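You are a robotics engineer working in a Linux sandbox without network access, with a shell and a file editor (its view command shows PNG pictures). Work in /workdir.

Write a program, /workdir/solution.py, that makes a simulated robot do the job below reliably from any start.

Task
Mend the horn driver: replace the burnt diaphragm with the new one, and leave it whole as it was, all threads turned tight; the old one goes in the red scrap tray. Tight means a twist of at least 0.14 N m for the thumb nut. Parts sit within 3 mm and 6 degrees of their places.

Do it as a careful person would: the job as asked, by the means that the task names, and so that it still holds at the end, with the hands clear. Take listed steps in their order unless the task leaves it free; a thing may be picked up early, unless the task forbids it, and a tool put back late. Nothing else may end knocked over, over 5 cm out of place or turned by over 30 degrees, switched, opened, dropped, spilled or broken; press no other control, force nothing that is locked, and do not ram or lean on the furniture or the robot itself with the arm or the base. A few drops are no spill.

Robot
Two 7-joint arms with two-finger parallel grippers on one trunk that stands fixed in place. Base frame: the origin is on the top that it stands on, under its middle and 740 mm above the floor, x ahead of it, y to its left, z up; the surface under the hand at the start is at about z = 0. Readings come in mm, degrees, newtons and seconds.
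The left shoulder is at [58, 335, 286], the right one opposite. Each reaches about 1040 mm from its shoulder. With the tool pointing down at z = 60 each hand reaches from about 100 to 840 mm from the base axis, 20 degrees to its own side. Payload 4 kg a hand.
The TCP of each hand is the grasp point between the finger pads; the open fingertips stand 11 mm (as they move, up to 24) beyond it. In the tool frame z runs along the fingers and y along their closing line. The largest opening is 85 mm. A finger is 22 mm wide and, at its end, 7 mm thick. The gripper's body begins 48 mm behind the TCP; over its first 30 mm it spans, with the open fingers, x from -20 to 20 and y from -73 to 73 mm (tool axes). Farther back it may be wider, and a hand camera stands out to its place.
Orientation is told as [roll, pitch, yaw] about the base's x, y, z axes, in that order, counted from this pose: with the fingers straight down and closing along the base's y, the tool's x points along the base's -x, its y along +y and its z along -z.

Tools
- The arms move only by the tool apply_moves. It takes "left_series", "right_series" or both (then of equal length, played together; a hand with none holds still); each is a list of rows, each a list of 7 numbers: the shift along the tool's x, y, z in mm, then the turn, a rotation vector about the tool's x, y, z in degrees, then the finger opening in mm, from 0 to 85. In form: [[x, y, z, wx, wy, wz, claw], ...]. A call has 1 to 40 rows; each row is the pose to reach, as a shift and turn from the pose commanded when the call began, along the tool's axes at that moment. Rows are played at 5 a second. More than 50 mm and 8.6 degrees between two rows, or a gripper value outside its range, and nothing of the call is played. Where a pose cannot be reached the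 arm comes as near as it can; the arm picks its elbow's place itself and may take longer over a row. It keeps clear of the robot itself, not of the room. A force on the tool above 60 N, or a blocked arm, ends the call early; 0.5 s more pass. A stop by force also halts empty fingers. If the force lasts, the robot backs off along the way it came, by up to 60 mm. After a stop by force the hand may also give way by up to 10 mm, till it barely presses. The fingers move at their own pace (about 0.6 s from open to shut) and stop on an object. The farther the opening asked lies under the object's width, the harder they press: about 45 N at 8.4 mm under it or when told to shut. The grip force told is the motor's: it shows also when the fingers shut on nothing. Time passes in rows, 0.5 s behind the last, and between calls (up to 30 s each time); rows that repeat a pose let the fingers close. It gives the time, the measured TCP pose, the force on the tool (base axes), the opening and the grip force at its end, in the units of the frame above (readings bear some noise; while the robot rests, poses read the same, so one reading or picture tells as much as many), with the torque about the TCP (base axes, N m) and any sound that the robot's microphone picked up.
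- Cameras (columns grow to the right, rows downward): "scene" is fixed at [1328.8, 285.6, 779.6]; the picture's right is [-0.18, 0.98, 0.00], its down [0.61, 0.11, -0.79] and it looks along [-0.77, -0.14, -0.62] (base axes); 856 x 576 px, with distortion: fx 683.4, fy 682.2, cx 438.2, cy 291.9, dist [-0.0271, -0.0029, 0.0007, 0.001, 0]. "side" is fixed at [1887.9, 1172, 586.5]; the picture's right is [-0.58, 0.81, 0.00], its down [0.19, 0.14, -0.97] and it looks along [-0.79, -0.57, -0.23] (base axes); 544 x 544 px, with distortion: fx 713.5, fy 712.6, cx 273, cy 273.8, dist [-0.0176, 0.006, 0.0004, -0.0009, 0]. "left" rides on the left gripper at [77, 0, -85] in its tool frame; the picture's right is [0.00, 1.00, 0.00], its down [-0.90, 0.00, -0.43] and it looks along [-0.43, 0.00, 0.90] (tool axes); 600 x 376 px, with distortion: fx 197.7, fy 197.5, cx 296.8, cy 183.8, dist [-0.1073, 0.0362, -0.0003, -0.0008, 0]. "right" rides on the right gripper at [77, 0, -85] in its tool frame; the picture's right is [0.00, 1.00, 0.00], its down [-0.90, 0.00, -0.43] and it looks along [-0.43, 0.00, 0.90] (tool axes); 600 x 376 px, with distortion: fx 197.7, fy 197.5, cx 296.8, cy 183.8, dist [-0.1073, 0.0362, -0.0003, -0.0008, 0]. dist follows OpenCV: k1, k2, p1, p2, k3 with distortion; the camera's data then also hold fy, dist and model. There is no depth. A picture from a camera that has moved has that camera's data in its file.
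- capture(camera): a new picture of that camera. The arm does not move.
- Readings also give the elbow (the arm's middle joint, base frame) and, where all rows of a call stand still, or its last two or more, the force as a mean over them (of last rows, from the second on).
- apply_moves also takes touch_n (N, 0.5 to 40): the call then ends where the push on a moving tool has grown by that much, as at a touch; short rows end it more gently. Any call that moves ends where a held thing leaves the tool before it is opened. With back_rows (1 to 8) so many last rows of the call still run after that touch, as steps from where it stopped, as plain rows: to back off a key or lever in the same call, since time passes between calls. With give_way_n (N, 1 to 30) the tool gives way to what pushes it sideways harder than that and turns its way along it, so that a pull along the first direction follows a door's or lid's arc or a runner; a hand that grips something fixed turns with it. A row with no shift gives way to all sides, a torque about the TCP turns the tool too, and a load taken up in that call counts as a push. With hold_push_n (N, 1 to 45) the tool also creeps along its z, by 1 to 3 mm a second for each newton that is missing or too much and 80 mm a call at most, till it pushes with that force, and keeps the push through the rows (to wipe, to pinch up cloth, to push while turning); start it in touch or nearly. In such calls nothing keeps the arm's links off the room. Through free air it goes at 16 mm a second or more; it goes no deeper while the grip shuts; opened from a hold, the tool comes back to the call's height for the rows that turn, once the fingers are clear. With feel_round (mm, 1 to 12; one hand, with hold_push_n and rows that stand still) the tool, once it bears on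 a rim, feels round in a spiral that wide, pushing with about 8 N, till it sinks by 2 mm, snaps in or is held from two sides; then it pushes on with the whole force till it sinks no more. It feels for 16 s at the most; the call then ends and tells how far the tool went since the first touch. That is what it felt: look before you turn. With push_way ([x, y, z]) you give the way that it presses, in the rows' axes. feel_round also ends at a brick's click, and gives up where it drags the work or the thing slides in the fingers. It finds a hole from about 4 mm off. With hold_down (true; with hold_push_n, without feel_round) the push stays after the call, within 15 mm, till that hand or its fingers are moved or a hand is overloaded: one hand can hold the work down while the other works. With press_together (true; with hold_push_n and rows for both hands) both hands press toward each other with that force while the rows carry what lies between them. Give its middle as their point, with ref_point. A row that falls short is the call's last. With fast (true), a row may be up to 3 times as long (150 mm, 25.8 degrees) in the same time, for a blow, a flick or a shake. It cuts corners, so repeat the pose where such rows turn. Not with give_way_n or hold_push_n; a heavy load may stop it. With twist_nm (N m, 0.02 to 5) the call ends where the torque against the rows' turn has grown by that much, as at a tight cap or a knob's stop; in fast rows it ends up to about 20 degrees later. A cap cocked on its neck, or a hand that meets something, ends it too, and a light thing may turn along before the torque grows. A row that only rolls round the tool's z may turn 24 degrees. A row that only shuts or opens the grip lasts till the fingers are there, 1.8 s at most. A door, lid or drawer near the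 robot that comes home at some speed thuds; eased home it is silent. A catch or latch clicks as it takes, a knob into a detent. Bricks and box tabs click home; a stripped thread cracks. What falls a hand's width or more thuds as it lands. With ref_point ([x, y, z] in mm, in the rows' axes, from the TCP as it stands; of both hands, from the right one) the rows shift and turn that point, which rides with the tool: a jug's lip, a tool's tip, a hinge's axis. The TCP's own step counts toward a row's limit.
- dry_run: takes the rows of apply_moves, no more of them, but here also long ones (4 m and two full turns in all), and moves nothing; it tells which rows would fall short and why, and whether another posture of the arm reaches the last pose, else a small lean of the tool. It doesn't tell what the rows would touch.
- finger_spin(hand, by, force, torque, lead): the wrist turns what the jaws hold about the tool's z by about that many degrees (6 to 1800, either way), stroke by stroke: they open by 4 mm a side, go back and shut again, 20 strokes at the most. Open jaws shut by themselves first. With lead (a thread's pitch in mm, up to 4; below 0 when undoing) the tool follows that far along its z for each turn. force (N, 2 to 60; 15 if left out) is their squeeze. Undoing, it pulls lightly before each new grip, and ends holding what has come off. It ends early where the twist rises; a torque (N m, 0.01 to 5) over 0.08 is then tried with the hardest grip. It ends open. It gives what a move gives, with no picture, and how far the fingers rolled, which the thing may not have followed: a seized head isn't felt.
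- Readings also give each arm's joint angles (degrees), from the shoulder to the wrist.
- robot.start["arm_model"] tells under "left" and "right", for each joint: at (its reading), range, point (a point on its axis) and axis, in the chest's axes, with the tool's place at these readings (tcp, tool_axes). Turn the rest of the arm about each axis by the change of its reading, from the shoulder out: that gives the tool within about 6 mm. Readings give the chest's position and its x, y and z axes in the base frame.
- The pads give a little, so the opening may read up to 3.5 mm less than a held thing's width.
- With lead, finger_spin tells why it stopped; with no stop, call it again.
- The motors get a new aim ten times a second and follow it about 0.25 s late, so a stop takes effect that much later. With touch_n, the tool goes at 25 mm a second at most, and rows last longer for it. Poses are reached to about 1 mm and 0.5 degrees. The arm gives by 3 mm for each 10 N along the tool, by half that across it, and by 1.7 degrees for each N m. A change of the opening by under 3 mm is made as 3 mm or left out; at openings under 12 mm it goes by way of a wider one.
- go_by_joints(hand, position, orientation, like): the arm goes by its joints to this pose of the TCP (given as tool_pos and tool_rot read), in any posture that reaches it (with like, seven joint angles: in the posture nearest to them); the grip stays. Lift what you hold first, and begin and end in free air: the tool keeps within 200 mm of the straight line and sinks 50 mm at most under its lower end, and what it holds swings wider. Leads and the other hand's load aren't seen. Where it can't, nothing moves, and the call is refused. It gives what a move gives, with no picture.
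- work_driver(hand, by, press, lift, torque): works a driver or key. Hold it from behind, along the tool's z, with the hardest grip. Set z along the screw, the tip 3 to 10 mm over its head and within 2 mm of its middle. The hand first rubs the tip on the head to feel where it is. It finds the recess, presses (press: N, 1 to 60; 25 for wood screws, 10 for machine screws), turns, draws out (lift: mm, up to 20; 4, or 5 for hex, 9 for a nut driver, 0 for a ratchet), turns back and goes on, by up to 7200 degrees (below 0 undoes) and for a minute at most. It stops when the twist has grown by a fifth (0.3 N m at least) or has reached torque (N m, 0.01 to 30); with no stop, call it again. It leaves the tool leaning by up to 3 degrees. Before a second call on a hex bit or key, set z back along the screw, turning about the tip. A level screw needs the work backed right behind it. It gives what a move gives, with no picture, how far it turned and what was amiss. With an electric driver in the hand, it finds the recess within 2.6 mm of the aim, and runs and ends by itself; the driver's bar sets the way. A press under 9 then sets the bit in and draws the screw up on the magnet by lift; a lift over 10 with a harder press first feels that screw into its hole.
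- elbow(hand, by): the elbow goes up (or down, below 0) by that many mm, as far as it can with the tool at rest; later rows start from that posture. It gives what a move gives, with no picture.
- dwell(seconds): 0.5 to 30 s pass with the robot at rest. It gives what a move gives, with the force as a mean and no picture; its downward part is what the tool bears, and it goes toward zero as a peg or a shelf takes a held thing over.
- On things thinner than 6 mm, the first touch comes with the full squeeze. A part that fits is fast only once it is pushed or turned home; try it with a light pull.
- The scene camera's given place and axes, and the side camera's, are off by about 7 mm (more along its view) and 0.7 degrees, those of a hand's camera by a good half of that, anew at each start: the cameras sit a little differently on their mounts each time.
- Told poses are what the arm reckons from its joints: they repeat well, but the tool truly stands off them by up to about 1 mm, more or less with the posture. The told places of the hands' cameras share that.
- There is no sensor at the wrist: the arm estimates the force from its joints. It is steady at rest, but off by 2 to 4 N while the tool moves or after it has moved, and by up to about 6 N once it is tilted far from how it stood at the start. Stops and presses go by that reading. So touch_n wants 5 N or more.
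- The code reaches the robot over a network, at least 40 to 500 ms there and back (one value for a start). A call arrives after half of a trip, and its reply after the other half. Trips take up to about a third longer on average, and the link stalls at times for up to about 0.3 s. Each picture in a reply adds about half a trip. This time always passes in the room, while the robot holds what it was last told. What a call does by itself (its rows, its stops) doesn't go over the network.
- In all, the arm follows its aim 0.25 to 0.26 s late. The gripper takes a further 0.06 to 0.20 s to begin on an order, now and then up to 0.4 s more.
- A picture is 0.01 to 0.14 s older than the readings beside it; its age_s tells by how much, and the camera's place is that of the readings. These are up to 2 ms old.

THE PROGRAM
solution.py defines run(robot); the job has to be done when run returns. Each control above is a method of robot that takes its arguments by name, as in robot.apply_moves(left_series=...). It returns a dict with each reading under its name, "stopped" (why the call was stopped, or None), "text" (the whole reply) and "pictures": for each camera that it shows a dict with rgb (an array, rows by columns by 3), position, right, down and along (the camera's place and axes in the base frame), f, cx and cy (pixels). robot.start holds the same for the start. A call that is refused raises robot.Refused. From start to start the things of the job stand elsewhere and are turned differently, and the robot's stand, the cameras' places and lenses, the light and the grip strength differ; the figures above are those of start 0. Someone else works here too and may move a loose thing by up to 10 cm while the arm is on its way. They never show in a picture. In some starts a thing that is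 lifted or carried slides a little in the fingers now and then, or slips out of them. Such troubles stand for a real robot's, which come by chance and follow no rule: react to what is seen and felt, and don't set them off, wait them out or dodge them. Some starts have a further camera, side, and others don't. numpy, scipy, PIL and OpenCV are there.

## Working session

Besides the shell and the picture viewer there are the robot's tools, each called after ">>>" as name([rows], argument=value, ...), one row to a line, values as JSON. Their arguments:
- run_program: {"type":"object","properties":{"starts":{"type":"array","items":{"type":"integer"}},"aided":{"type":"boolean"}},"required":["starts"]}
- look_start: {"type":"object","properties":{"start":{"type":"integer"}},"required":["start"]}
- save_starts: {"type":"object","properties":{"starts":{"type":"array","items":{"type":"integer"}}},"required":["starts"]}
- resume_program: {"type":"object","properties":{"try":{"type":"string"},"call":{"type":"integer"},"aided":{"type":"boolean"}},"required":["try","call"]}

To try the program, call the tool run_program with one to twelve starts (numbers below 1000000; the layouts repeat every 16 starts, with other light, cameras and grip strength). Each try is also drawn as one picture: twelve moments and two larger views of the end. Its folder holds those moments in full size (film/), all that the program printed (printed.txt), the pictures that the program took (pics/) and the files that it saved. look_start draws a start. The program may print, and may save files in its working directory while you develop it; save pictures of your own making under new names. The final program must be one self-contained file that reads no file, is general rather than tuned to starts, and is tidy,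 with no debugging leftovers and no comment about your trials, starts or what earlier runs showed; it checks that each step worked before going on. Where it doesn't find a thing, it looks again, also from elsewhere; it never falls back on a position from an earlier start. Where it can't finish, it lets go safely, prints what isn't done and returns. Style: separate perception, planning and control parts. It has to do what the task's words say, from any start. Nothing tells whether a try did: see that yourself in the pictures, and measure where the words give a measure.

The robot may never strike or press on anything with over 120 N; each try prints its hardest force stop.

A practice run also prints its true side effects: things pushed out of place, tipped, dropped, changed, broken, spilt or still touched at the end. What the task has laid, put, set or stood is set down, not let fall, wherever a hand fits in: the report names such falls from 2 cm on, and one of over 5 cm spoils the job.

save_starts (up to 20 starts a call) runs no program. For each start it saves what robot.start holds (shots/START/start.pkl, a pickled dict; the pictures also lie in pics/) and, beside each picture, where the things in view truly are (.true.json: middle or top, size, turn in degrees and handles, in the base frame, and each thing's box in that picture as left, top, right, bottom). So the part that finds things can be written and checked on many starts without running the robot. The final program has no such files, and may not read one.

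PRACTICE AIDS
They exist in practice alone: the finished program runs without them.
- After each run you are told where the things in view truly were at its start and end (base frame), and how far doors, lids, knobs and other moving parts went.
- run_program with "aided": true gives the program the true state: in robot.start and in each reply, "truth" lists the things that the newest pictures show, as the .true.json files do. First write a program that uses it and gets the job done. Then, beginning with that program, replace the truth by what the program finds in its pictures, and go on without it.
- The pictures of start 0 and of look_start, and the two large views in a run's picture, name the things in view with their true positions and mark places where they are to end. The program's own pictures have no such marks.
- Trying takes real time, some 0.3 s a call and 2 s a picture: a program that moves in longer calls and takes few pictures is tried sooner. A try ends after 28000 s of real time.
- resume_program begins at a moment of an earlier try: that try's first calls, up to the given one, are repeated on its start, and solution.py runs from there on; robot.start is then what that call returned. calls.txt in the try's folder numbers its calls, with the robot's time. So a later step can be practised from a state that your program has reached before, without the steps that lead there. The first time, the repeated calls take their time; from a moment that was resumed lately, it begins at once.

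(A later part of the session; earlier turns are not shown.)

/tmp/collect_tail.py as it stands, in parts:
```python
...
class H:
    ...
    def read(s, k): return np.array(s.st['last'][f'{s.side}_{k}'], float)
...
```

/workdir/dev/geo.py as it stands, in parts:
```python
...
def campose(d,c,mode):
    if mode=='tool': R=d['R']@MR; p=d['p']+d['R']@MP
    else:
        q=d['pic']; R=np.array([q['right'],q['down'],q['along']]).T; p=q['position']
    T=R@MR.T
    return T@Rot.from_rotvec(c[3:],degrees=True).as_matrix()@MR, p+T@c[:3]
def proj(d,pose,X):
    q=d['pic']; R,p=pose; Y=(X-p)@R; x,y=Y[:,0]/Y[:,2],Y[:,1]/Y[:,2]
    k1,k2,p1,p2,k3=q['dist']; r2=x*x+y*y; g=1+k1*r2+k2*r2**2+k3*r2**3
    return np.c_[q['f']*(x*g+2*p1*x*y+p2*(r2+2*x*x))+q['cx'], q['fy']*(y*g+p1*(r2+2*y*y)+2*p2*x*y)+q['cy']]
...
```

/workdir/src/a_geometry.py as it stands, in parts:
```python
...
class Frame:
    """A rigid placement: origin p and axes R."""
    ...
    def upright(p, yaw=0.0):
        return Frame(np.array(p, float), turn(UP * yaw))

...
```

```bash
cd /workdir; ls runs/009_start0 runs/009_start0/pics | head -40; head -5 runs/009_start0/calls.txt | cut -c1-200
```

```text
runs/009_start0:
calls.txt
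data.pkl
film
film.png
pics
printed.txt
solution.py

runs/009_start0/pics:
000_left.json
000_left.png
000_right.json
000_right.png
000_scene.json
000_scene.png
000_side.json
000_side.png
002_right.json
002_right.png
005_right.json
005_right.png
007_right.json
007_right.png
010_right.json
010_right.png
014_left.json
014_left.png
016_left.json
016_left.png
019_left.json
019_left.png
021_left.json
021_left.png
024_left.json
024_left.png
027_right.json
027_right.png
030_right.json
030_right.png
1 1.9 s apply_moves
2 2.1 s capture
3 5.4 s apply_moves
4 5.6 s capture
5 9.0 s apply_moves
```

```bash
cd /workdir; cat > dev/data.py <<'E'
import pickle, glob, json, numpy as np
def load(s):
    f=sorted(glob.glob(f'/workdir/runs/00[89]_start{s}/data.pkl'))[-1]
    return pickle.load(open(f,'rb'))
E
python3 - <<'E'
import sys; sys.path.insert(0,'dev')
from data import *
import cv2
rows=[]
for s in (3,9):
    d=load(s)
    ims=[cv2.resize(d['views'][k]['pic']['rgb'][...,::-1],(480,301),interpolation=cv2.INTER_AREA) for k in ('right0','right1','right2','right3','left0','left1','left2','left3')]
    rows+= [np.hstack(ims[:4]),np.hstack(ims[4:])]
cv2.imwrite('/tmp/m.png',np.vstack(rows))
for l in load(3)['log']: print(l[0],l[1],l[2][:4],l[3][:4],l[4],l[5])
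E
```

```text
right 2.0 [330. -60. 380. -10.] [-0.3 -0.1  0.  -0.2] [ 46.   9.   2.  83.  -0.  88. 125.] [ 111. -285.  701.]
right 5.2 [540. -80. 380. -90.] [0.2 0.7 0.1 0.2] [ 36.  34.  20.  48. -11. 100.  69.] [ 254. -197.  635.]
right 8.9 [ 620. -330.  380. -180.] [ 0.   0.  -0.9  0. ] [ 14.  39.  39.  42. -24. 104.  12.] [ 320. -273.  612.]
right 12.3 [ 330. -450.  380. -270.] [-0.2 -0.2  0.2  0.1] [ 39.  -8.  56.  97.   6.  87. -73.] [  26. -368.  704.]
left 22.1 [ 300.  130.  380. -300.] [ 0.3 -0.1 -0.1 -0.1] [45. -0.  5. 93.  0. 87. 80.] [ 63. 335. 707.]
left 24.5 [ 560.  170.  380. -270.] [-0.5  1.  -0.3 -0.1] [ 28.  31.  22.  53. -12.  98.  80.] [254. 233. 646.]
left 28.0 [ 440.  380.  380. -180.] [-0.8 -1.1  0.2  0.3] [30. 11. 47. 84. -8. 89. 16.] [137. 294. 698.]
left 31.4 [300. 620. 380. -90.] [ 0.6  1.  -2.1 -0.2] [  3.  15.  72.  85. -15.  90. -22.] [176. 333. 691.]
left 35.9 [ 334.  227.  115. -120.] [ 0.4  1.  -0.2  0.1] [ 40.  18.  24. 131. -13.  34. -66.] [164. 252. 686.]
right 40.8 [ 674. -440.   90. -190.] [-1.5 -0.8 -1.  -0.2] [  4.  56.  33.  62. -29.  69.  17.] [ 412. -311.  515.]
right 42.4 [ 672. -441.  179. -190.] [ 0.4 -0.3  0.5 -0. ] [  3.  51.  34.  55. -26.  80.  14.] [ 390. -318.  546.]
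right 44.7 [ 534. -303.  180. -200.] [-0.5 -0.3 -0.2  0.1] [ 29.  33.  40.  94. -23.  62.  -2.] [ 266. -225.  637.]
```

View /tmp/m.png

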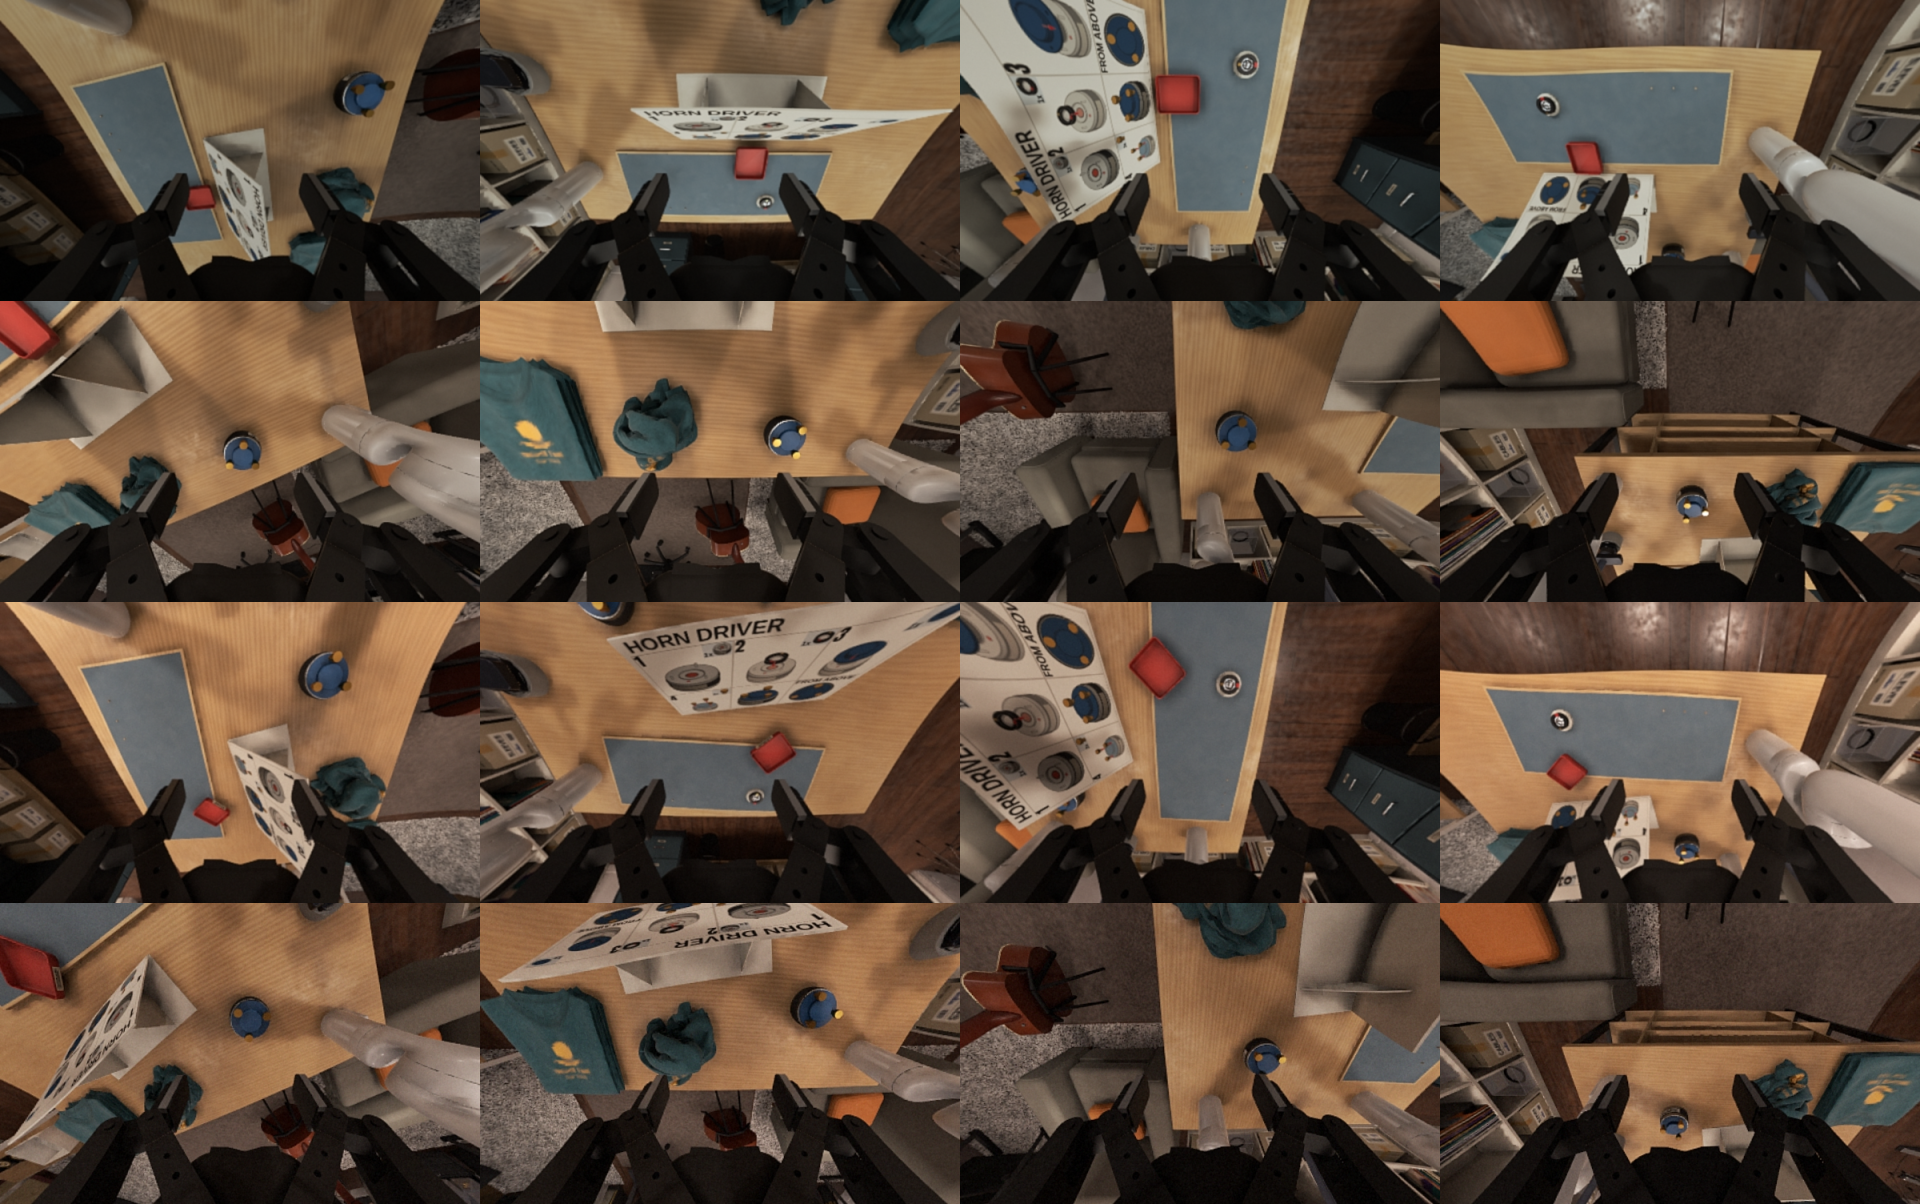

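```bash
cd /workdir; cat > /tmp/col.py <<'E'
import sys; sys.path.insert(0,'dev'); sys.path.insert(0,'src')
from data import *
from a_geometry import *
import geo
import matplotlib; matplotlib.use('Agg'); import matplotlib.pyplot as plt
fig,ax=plt.subplots(2,2,figsize=(16,12)); ax=ax.ravel()
woods=[]
for s in range(16):
    d=load(s); T=d['truth']; L=T['horn driver leaflet']; F=Frame.upright([*L['centre'][:2],0],L['yaw'])
    prism=F(np.array([[x,y,z] for x in(-210,210) for y,z in((-96,0),(38,265))],float))
    base=F(np.array([[x,y,0] for x in(-205,205) for y in(-90,92)],float))
    for k,v in d['views'].items():
        if not k[-1].isdigit(): continue
        im=cv2.GaussianBlur(v['pic']['rgb'].astype(np.float32),(0,0),1.2)+6
        pose=geo.campose(v,np.zeros(6),'tool')
        lg=np.log(im); u=lg[...,0]-lg[...,2]; w=lg[...,1]-(lg[...,0]+lg[...,2])/2; b=lg.mean(2)
        def samp(X):
            Y=(X-pose[1])@pose[0]; uv=geo.proj(v,pose,X); ok=(Y[:,2]>20)&(uv[:,0]>2)&(uv[:,0]<597)&(uv[:,1]>2)&(uv[:,1]<205)
            i=uv[ok].astype(int); return np.c_[u[i[:,1],i[:,0]],w[i[:,1],i[:,0]],b[i[:,1],i[:,0]]]
        g=np.random.rand(6000,2)*[850,1000]+[100,-600]; G=samp(np.c_[g,0*g[:,0]])
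        c=G[(G[:,0]>.3)&(G[:,2]>np.percentile(G[:,2],35))]; ref=np.median(c,0)
        for _ in range(5): ref=np.median(c[(abs(c[:,0]-ref[0])<.15)&(abs(c[:,2]-ref[2])<.35)],0)
        woods.append(ref)
        r=np.random.rand(300,2)*.9+.05
        P=prism[0]+r[:,:1]*(prism[1]-prism[0])+r[:,1:]*(prism[2]-prism[0]); B=base[0]+r[:,:1]*(base[1]-base[0])+r[:,1:]*(base[2]-base[0])
        A=np.vstack([samp(P),samp(B)])-ref; G=G[:500]-ref
        ax[0].plot(G[:,0],G[:,2],'.',ms=1,c='g',alpha=.3); ax[1].plot(A[:,0],A[:,2],'.',ms=1,c='r',alpha=.3); ax[2].plot(G[:,0],G[:,1],'.',ms=1,c='g',alpha=.3);ax[3].plot(A[:,0],A[:,1],'.',ms=1,c='r',alpha=.3)
for a in ax: a.grid(); a.set_xlim(-1.5,.6)
for a in ax[:2]: a.set_ylim(-2,.8)
for a in ax[2:]: a.set_ylim(-.3,.3)
plt.tight_layout(); plt.savefig('/tmp/m.png',dpi=80); woods=np.array(woods); print(np.percentile(woods,[0,10,50,90,100],axis=0).round(2))
E
python3 /tmp/col.py
```

```text
Traceback (most recent call last):
  File "/tmp/col.py", line 5, in <module>
    import matplotlib; matplotlib.use('Agg'); import matplotlib.pyplot as plt
    ^^^^^^^^^^^^^^^^^
ModuleNotFoundError: No module named 'matplotlib'
```

View /tmp/m.png

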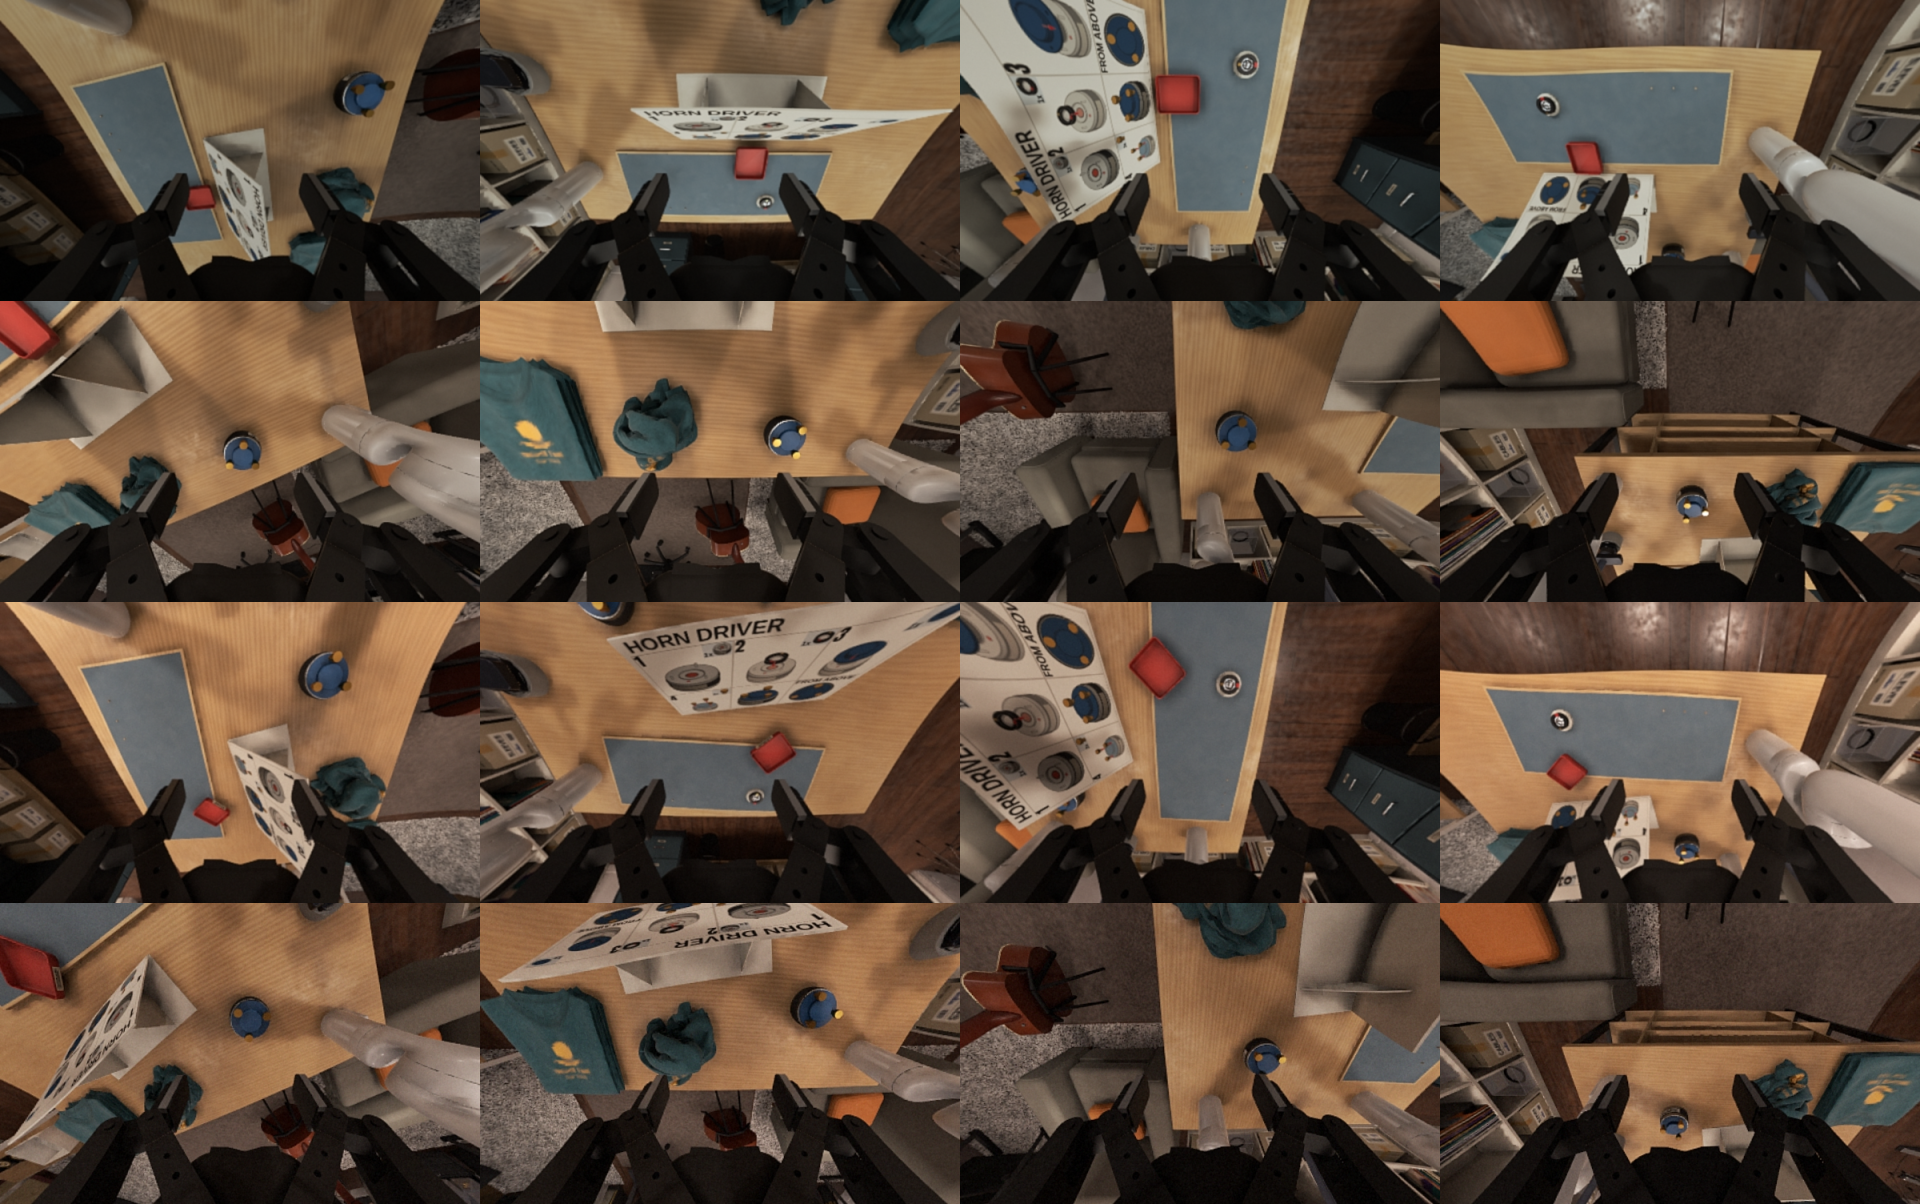

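```bash
cd /workdir; python3 - <<'E'
s=open('/tmp/col.py').read()
s=s.replace("import matplotlib; matplotlib.use('Agg'); import matplotlib.pyplot as plt\nfig,ax=plt.subplots(2,2,figsize=(16,12)); ax=ax.ravel()\n","GG=[];AA=[]\n")
i=s.index("        ax[0].plot"); s=s[:i]+'''        GG.append(G);AA.append(A)
G=np.vstack(GG);A=np.vstack(AA)
def H(X,j,r): return np.clip(np.log1p(np.histogram2d(X[:,j],X[:,0],bins=(140,210),range=(r,(-1.5,.6)))[0])*70,0,255)[::-1]
out=[]
for j,r,st in((2,(-2,.8),.5),(1,(-.3,.3),.1)):
    im=cv2.resize(np.dstack([0*H(G,j,r),H(G,j,r),H(A,j,r)]).astype(np.uint8),(630,420),interpolation=cv2.INTER_NEAREST)
    for x in np.arange(-1.5,.6,.25): X=int((x+1.5)*300); cv2.line(im,(X,0),(X,420),(90,90,90)); cv2.putText(im,'%.2f'%x,(X,415),0,.35,(255,255,255))
    for y in np.arange(r[0],r[1],st): Y=int((r[1]-y)/(r[1]-r[0])*420); cv2.line(im,(0,Y),(630,Y),(90,90,90)); cv2.putText(im,'%.1f'%y,(0,Y),0,.35,(255,255,255))
    out.append(im)
cv2.imwrite('/tmp/c.png',np.hstack(out)); woods=np.array(woods); print(np.percentile(woods,[0,10,50,90,100],axis=0).round(2))
'''
open('/tmp/col.py','w').write(s)
E
python3 /tmp/col.py
```

```text
numpy/_core/fromnumeric.py:3860: RuntimeWarning: Mean of empty slice.
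  return _methods._mean(a, axis=axis, dtype=dtype,
numpy/_core/_methods.py:136: RuntimeWarning: invalid value encountered in divide
  ret = um.true_divide(
Traceback (most recent call last):
  File "/tmp/col.py", line 20, in <module>
    c=G[(G[:,0]>.3)&(G[:,2]>np.percentile(G[:,2],35))]; ref=np.median(c,0)
                            ~~~~~~~~~~~~~^^^^^^^^^^^
IndexError: index -1 is out of bounds for axis 0 with size 0
```

View /tmp/c.png

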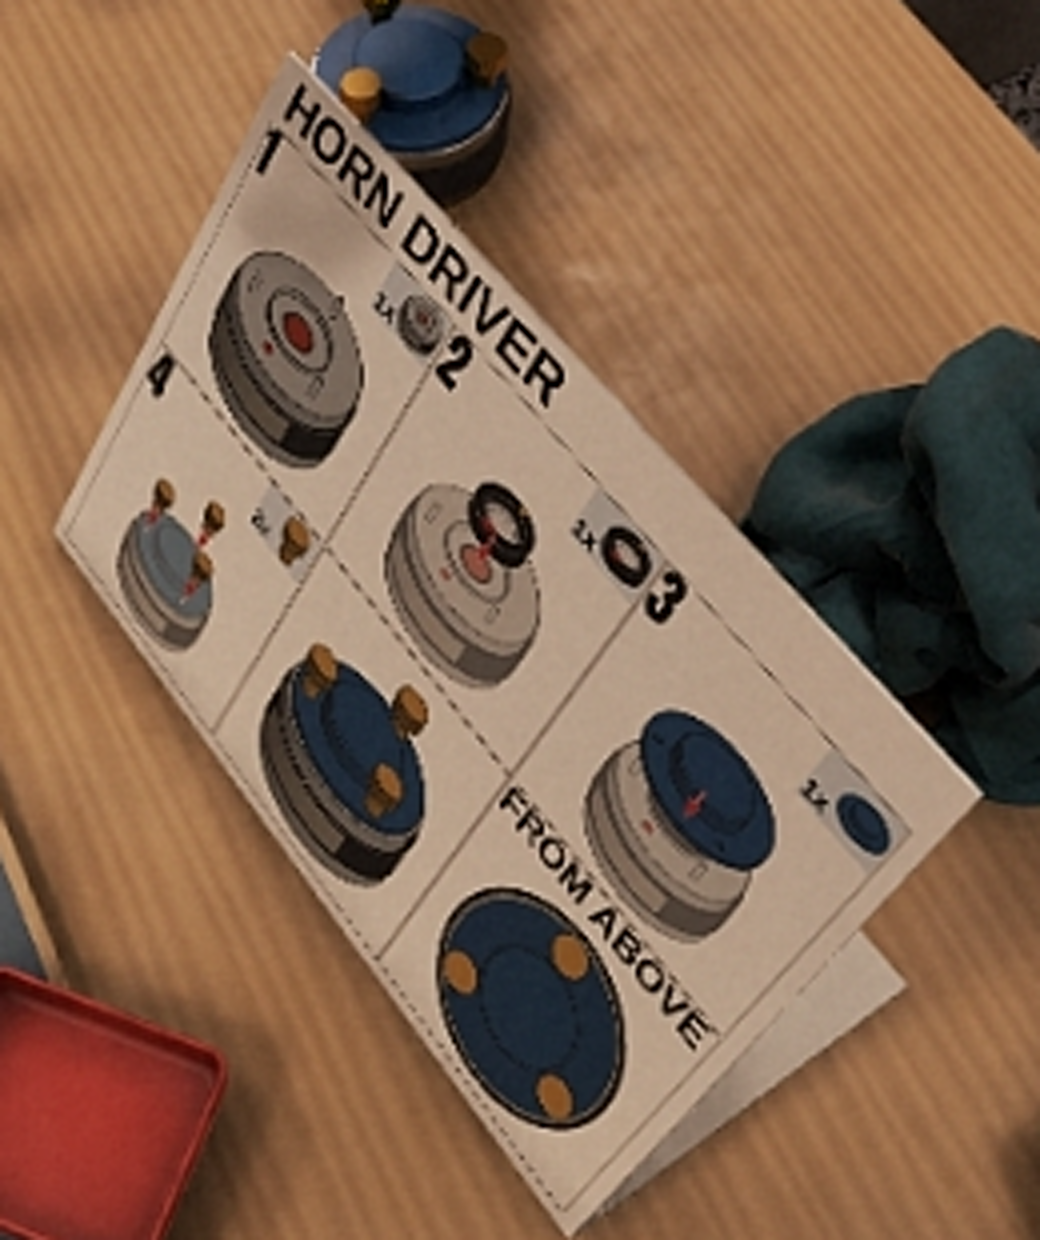

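```bash
cd /workdir; rm -f /tmp/[a-z].png; sed -i 's/^        c=G\[(G/        if len(G)<800 or (G[:,0]>.4).sum()<400: continue\n        c=G[(G/' /tmp/col.py; python3 /tmp/col.py 2>&1 | tail -6
```

```text
[[0.41 0.   4.59]
 [0.46 0.02 4.77]
 [0.56 0.04 4.93]
 [0.67 0.07 5.11]
 [0.72 0.09 5.3 ]]
```

View /tmp/c.png

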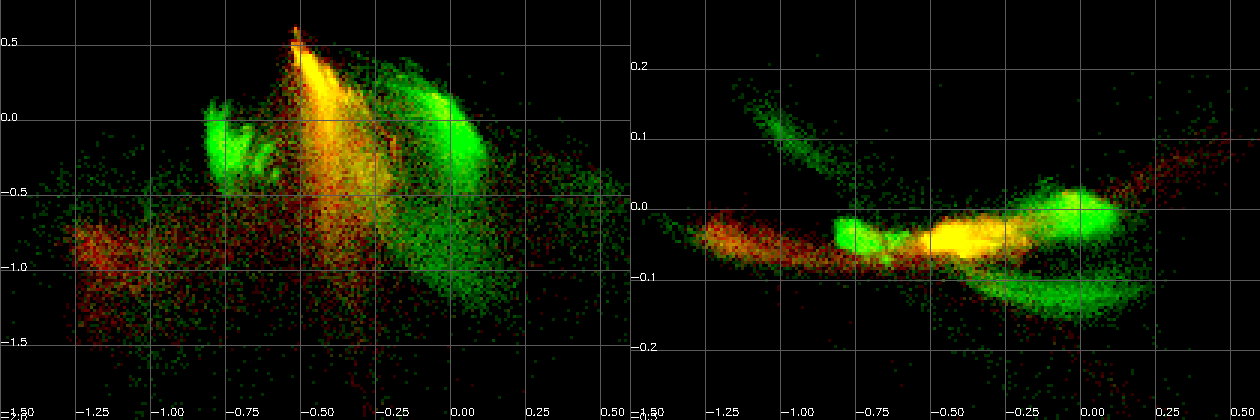

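```bash
cd /workdir; python3 - <<'E'
import sys; sys.path.insert(0,'dev')
from data import *
import cv2
A=[];B=[]
for s in (1,2,3,5,6,7,9,12,13,15):
    d=load(s)
    A.append(cv2.resize(d['views']['driver']['pic']['rgb'][50:225,210:385,::-1],(350,350),interpolation=cv2.INTER_CUBIC))
    B.append(cv2.resize(d['views']['ring']['pic']['rgb'][90:177,253:340,::-1],(350,350),interpolation=cv2.INTER_CUBIC))
cv2.imwrite('/tmp/a.png',np.vstack([np.hstack(A[:5]),np.hstack(A[5:]),np.hstack(B[:5])]))
E
```

```text
(no output)
```

View /tmp/a.png

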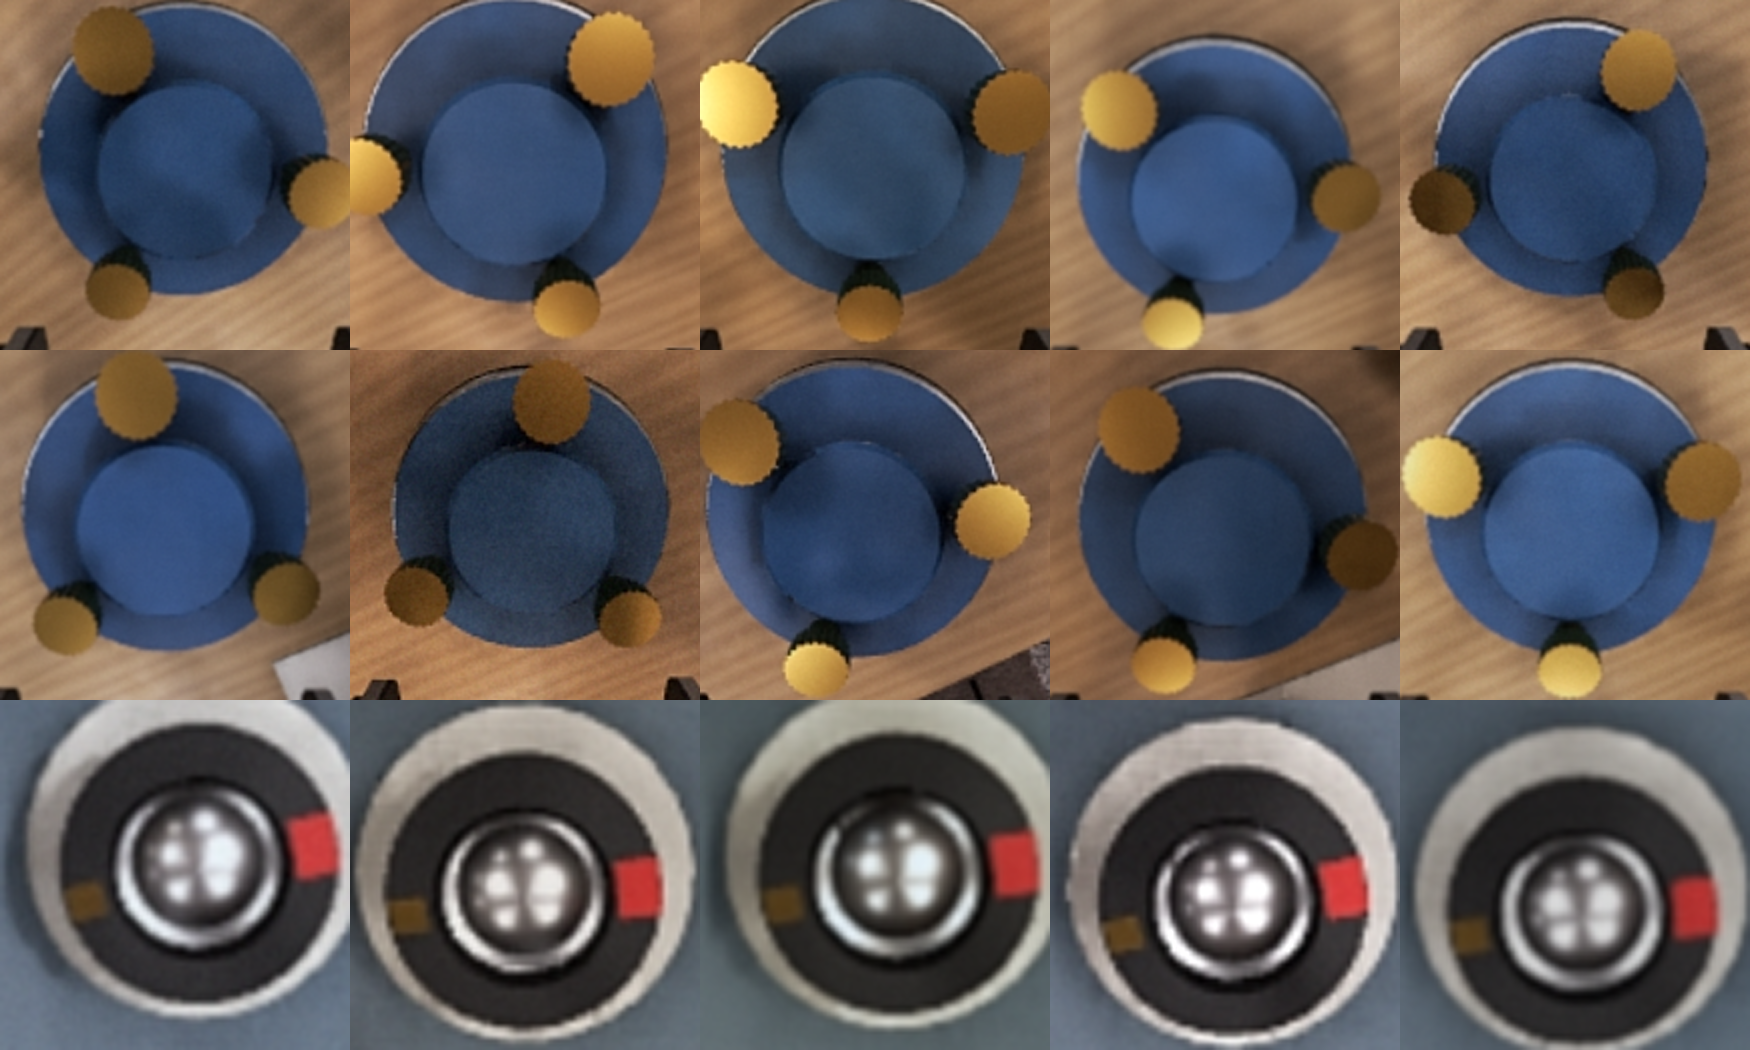

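```bash
cd /workdir; python3 - <<'E'
import pickle,cv2,numpy as np
def c(f,x,y,w): 
    im=pickle.load(open('runs/'+f+'.pkl','rb'))['pic']['rgb'][y:y+w,x:x+w,::-1]
    im=cv2.resize(im,(420,420),interpolation=cv2.INTER_CUBIC); cv2.putText(im,f,(3,15),0,.5,(0,255,0)); return im
L=[c('007_start0/cover_back',215,55,160),c('005_start0/open180',205,50,180),c('006_start0/plate',205,50,180),c('006_start0/ring_held',225,150,130),
   c('007_start0/nut_held',250,170,84),c('007_start0/nut_parked',255,95,70),c('006_start0/nut_run10',150,60,240),c('007_start0/cover_held',190,90,200)]
cv2.imwrite('/tmp/a.png',np.vstack([np.hstack(L[:4]),np.hstack(L[4:])]))
E
```

```text
(no output)
```

View /tmp/a.png

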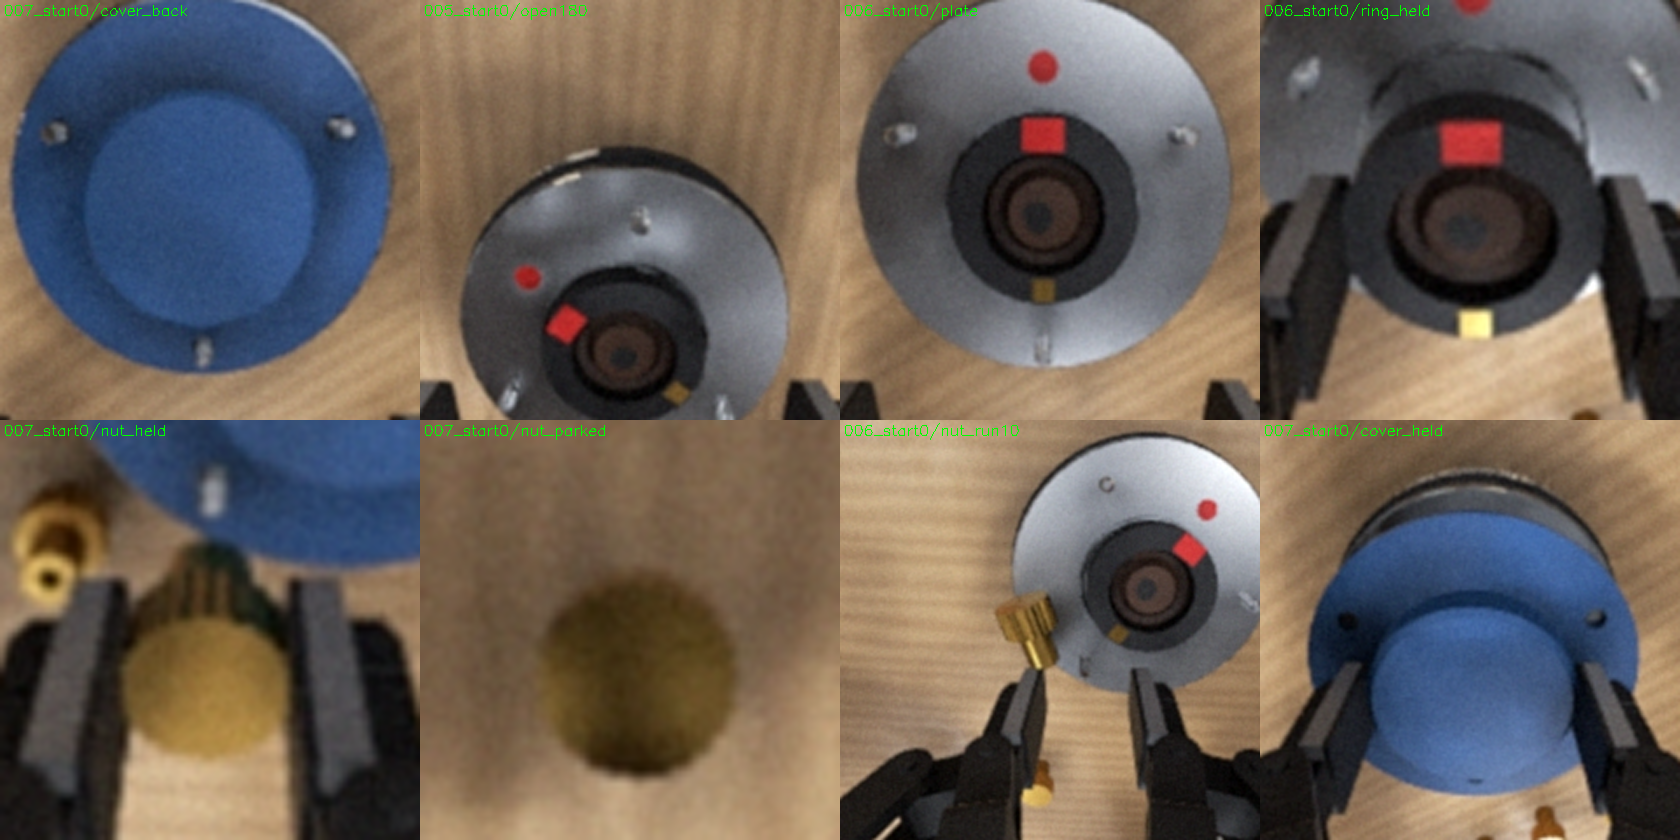

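```bash
cd /workdir; python3 - <<'E'
import pickle,numpy as np
for f in ('005_start0/cover_up','007_start0/cover_held','007_start0/cover_back','007_start0/nut_parked','007_start0/nut_held','007_start0/nut_on','007_start0/tight0.3'):
    d=pickle.load(open('runs/'+f+'.pkl','rb')); T=d['truth']; T=T['things'] if isinstance(T,dict) else T
    print(f,d['p'],[(t['centre'],t['yaw'],t['tilt']) for t in T if 'nut' in t['name']])
E
grep -n "go \|dwell" runs/007_start0/printed.txt | sed -n 1,22p | cut -c1-170
```

```text
005_start0/cover_up [362.1 374.7 119.3] [([251.0, 219.0, 14.0], 135.0, 0), ([301.0, 219.0, 14.0], -136.0, 0), ([351.0, 220.0, 14.0], -135.0, 0)]
007_start0/cover_held [361.1 374.8 104.9] [([251.0, 219.0, 14.0], 135.0, 0), ([301.0, 219.0, 14.0], -136.0, 0), ([351.0, 220.0, 14.0], -135.0, 0)]
007_start0/cover_back [334.2 338.7 114.9] [([251.0, 219.0, 14.0], 135.0, 0), ([301.0, 219.0, 14.0], -136.0, 0), ([351.0, 220.0, 14.0], -135.0, 0)]
007_start0/nut_parked [305.6 220.   69.8] [([251.0, 219.0, 14.0], 135.0, 0), ([300.0, 304.0, 14.0], 138.0, 180), ([351.0, 220.0, 14.0], -135.0, 0)]
007_start0/nut_held [336.3 340.8 130.3] [([251.0, 219.0, 14.0], 135.0, 0), ([300.0, 304.0, 14.0], 138.0, 180), ([336.0, 340.0, 103.0], -45.0, 0)]
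007_start0/nut_on [334.9 342.  103.2] [([251.0, 219.0, 14.0], 135.0, 0), ([300.0, 304.0, 14.0], 138.0, 180), ([335.0, 341.0, 76.0], -45.0, 0)]
007_start0/tight0.3 [333.8 340.6  98. ] [([251.0, 219.0, 14.0], 135.0, 0), ([300.0, 304.0, 14.0], 138.0, 180), ([333.0, 342.0, 71.0], -82.0, 0)]
1:go 522.5 [361.1 374.8 104.9] err [-0.2  0.6 -0.1] [0.4, 0.3, -126.7] F [1.0, -0.4, 1.6] Tz -0.04 60.8 45.1 
7:go 530.0 [361.7 375.7  80.9] err [-0.5 -0.7  0. ] [0.3, 0.4, -127.0] F [1.0, -1.5, 2.3] Tz 0.08 60.8 44.4 stopped in row 12 (left hand): the force on the tool changed b
11:go 538.5 [360.8 374.   80.7] err [0.1 0.9 0. ] [0.2, 0.4, -127.0] F [1.8, 0.0, 2.0] Tz 0.08 60.8 44.4 stopped in row 12 (left hand): the force on the tool changed by a
15:go 546.9 [361.1 374.8  80.5] err [-0.1  0.6  0. ] [0.2, 0.4, -127.0] F [2.4, 0.8, 3.8] Tz -0.04 60.8 44.7 stopped in row 11 (left hand): the force on the tool changed 
16:go 548.4 [361.1 374.8  80.5] err [-0.1  0.6  0. ] [0.2, 0.4, -127.0] F [2.7, 0.6, 3.4] Tz -0.03 72.0 0.0 
20:go 558.6 [351.3 220.7  41.1] err [0.2 0.7 0.1] [0.0, 0.1, 179.9] F [0.9, 0.8, 1.3] Tz 0.01 34.6 0.1 
21:go 560.0 [351.3 220.7  41.1] err [0.2 0.7 0.1] [-0.1, 0.1, 179.9] F [0.9, 0.7, 1.3] Tz 0.0 21.2 38.5 
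22:go 565.0 [336.3 340.8 130.3] err [0.1 0.2 0.3] [0.5, 0.2, -90.0] F [1.5, -0.8, 0.3] Tz 0.06 21.2 38.3 
28:go 571.9 [336.  341.9 103. ] err [-0.  -0.3  0. ] [0.2, 0.0, -90.0] F [-1.2, -2.4, 2.6] Tz 0.06 21.2 39.1 stopped in row 10 (left hand): the force on the tool changed 
32:go 578.9 [336.3 339.8 108.3] err [0.1 0.5 0. ] [0.3, 0.1, -90.0] F [1.3, -2.3, 3.4] Tz -0.05 21.2 38.3 stopped in row 5 (left hand): the force on the tool changed by a
38:go 591.1 [336.5 340.6 108.4] err [-0.2 -0.4  0. ] [0.2, 0.1, -90.0] F [0.8, -2.2, 3.6] Tz 0.1 21.2 38.5 stopped in row 6 (left hand): the force on the tool changed by 
```

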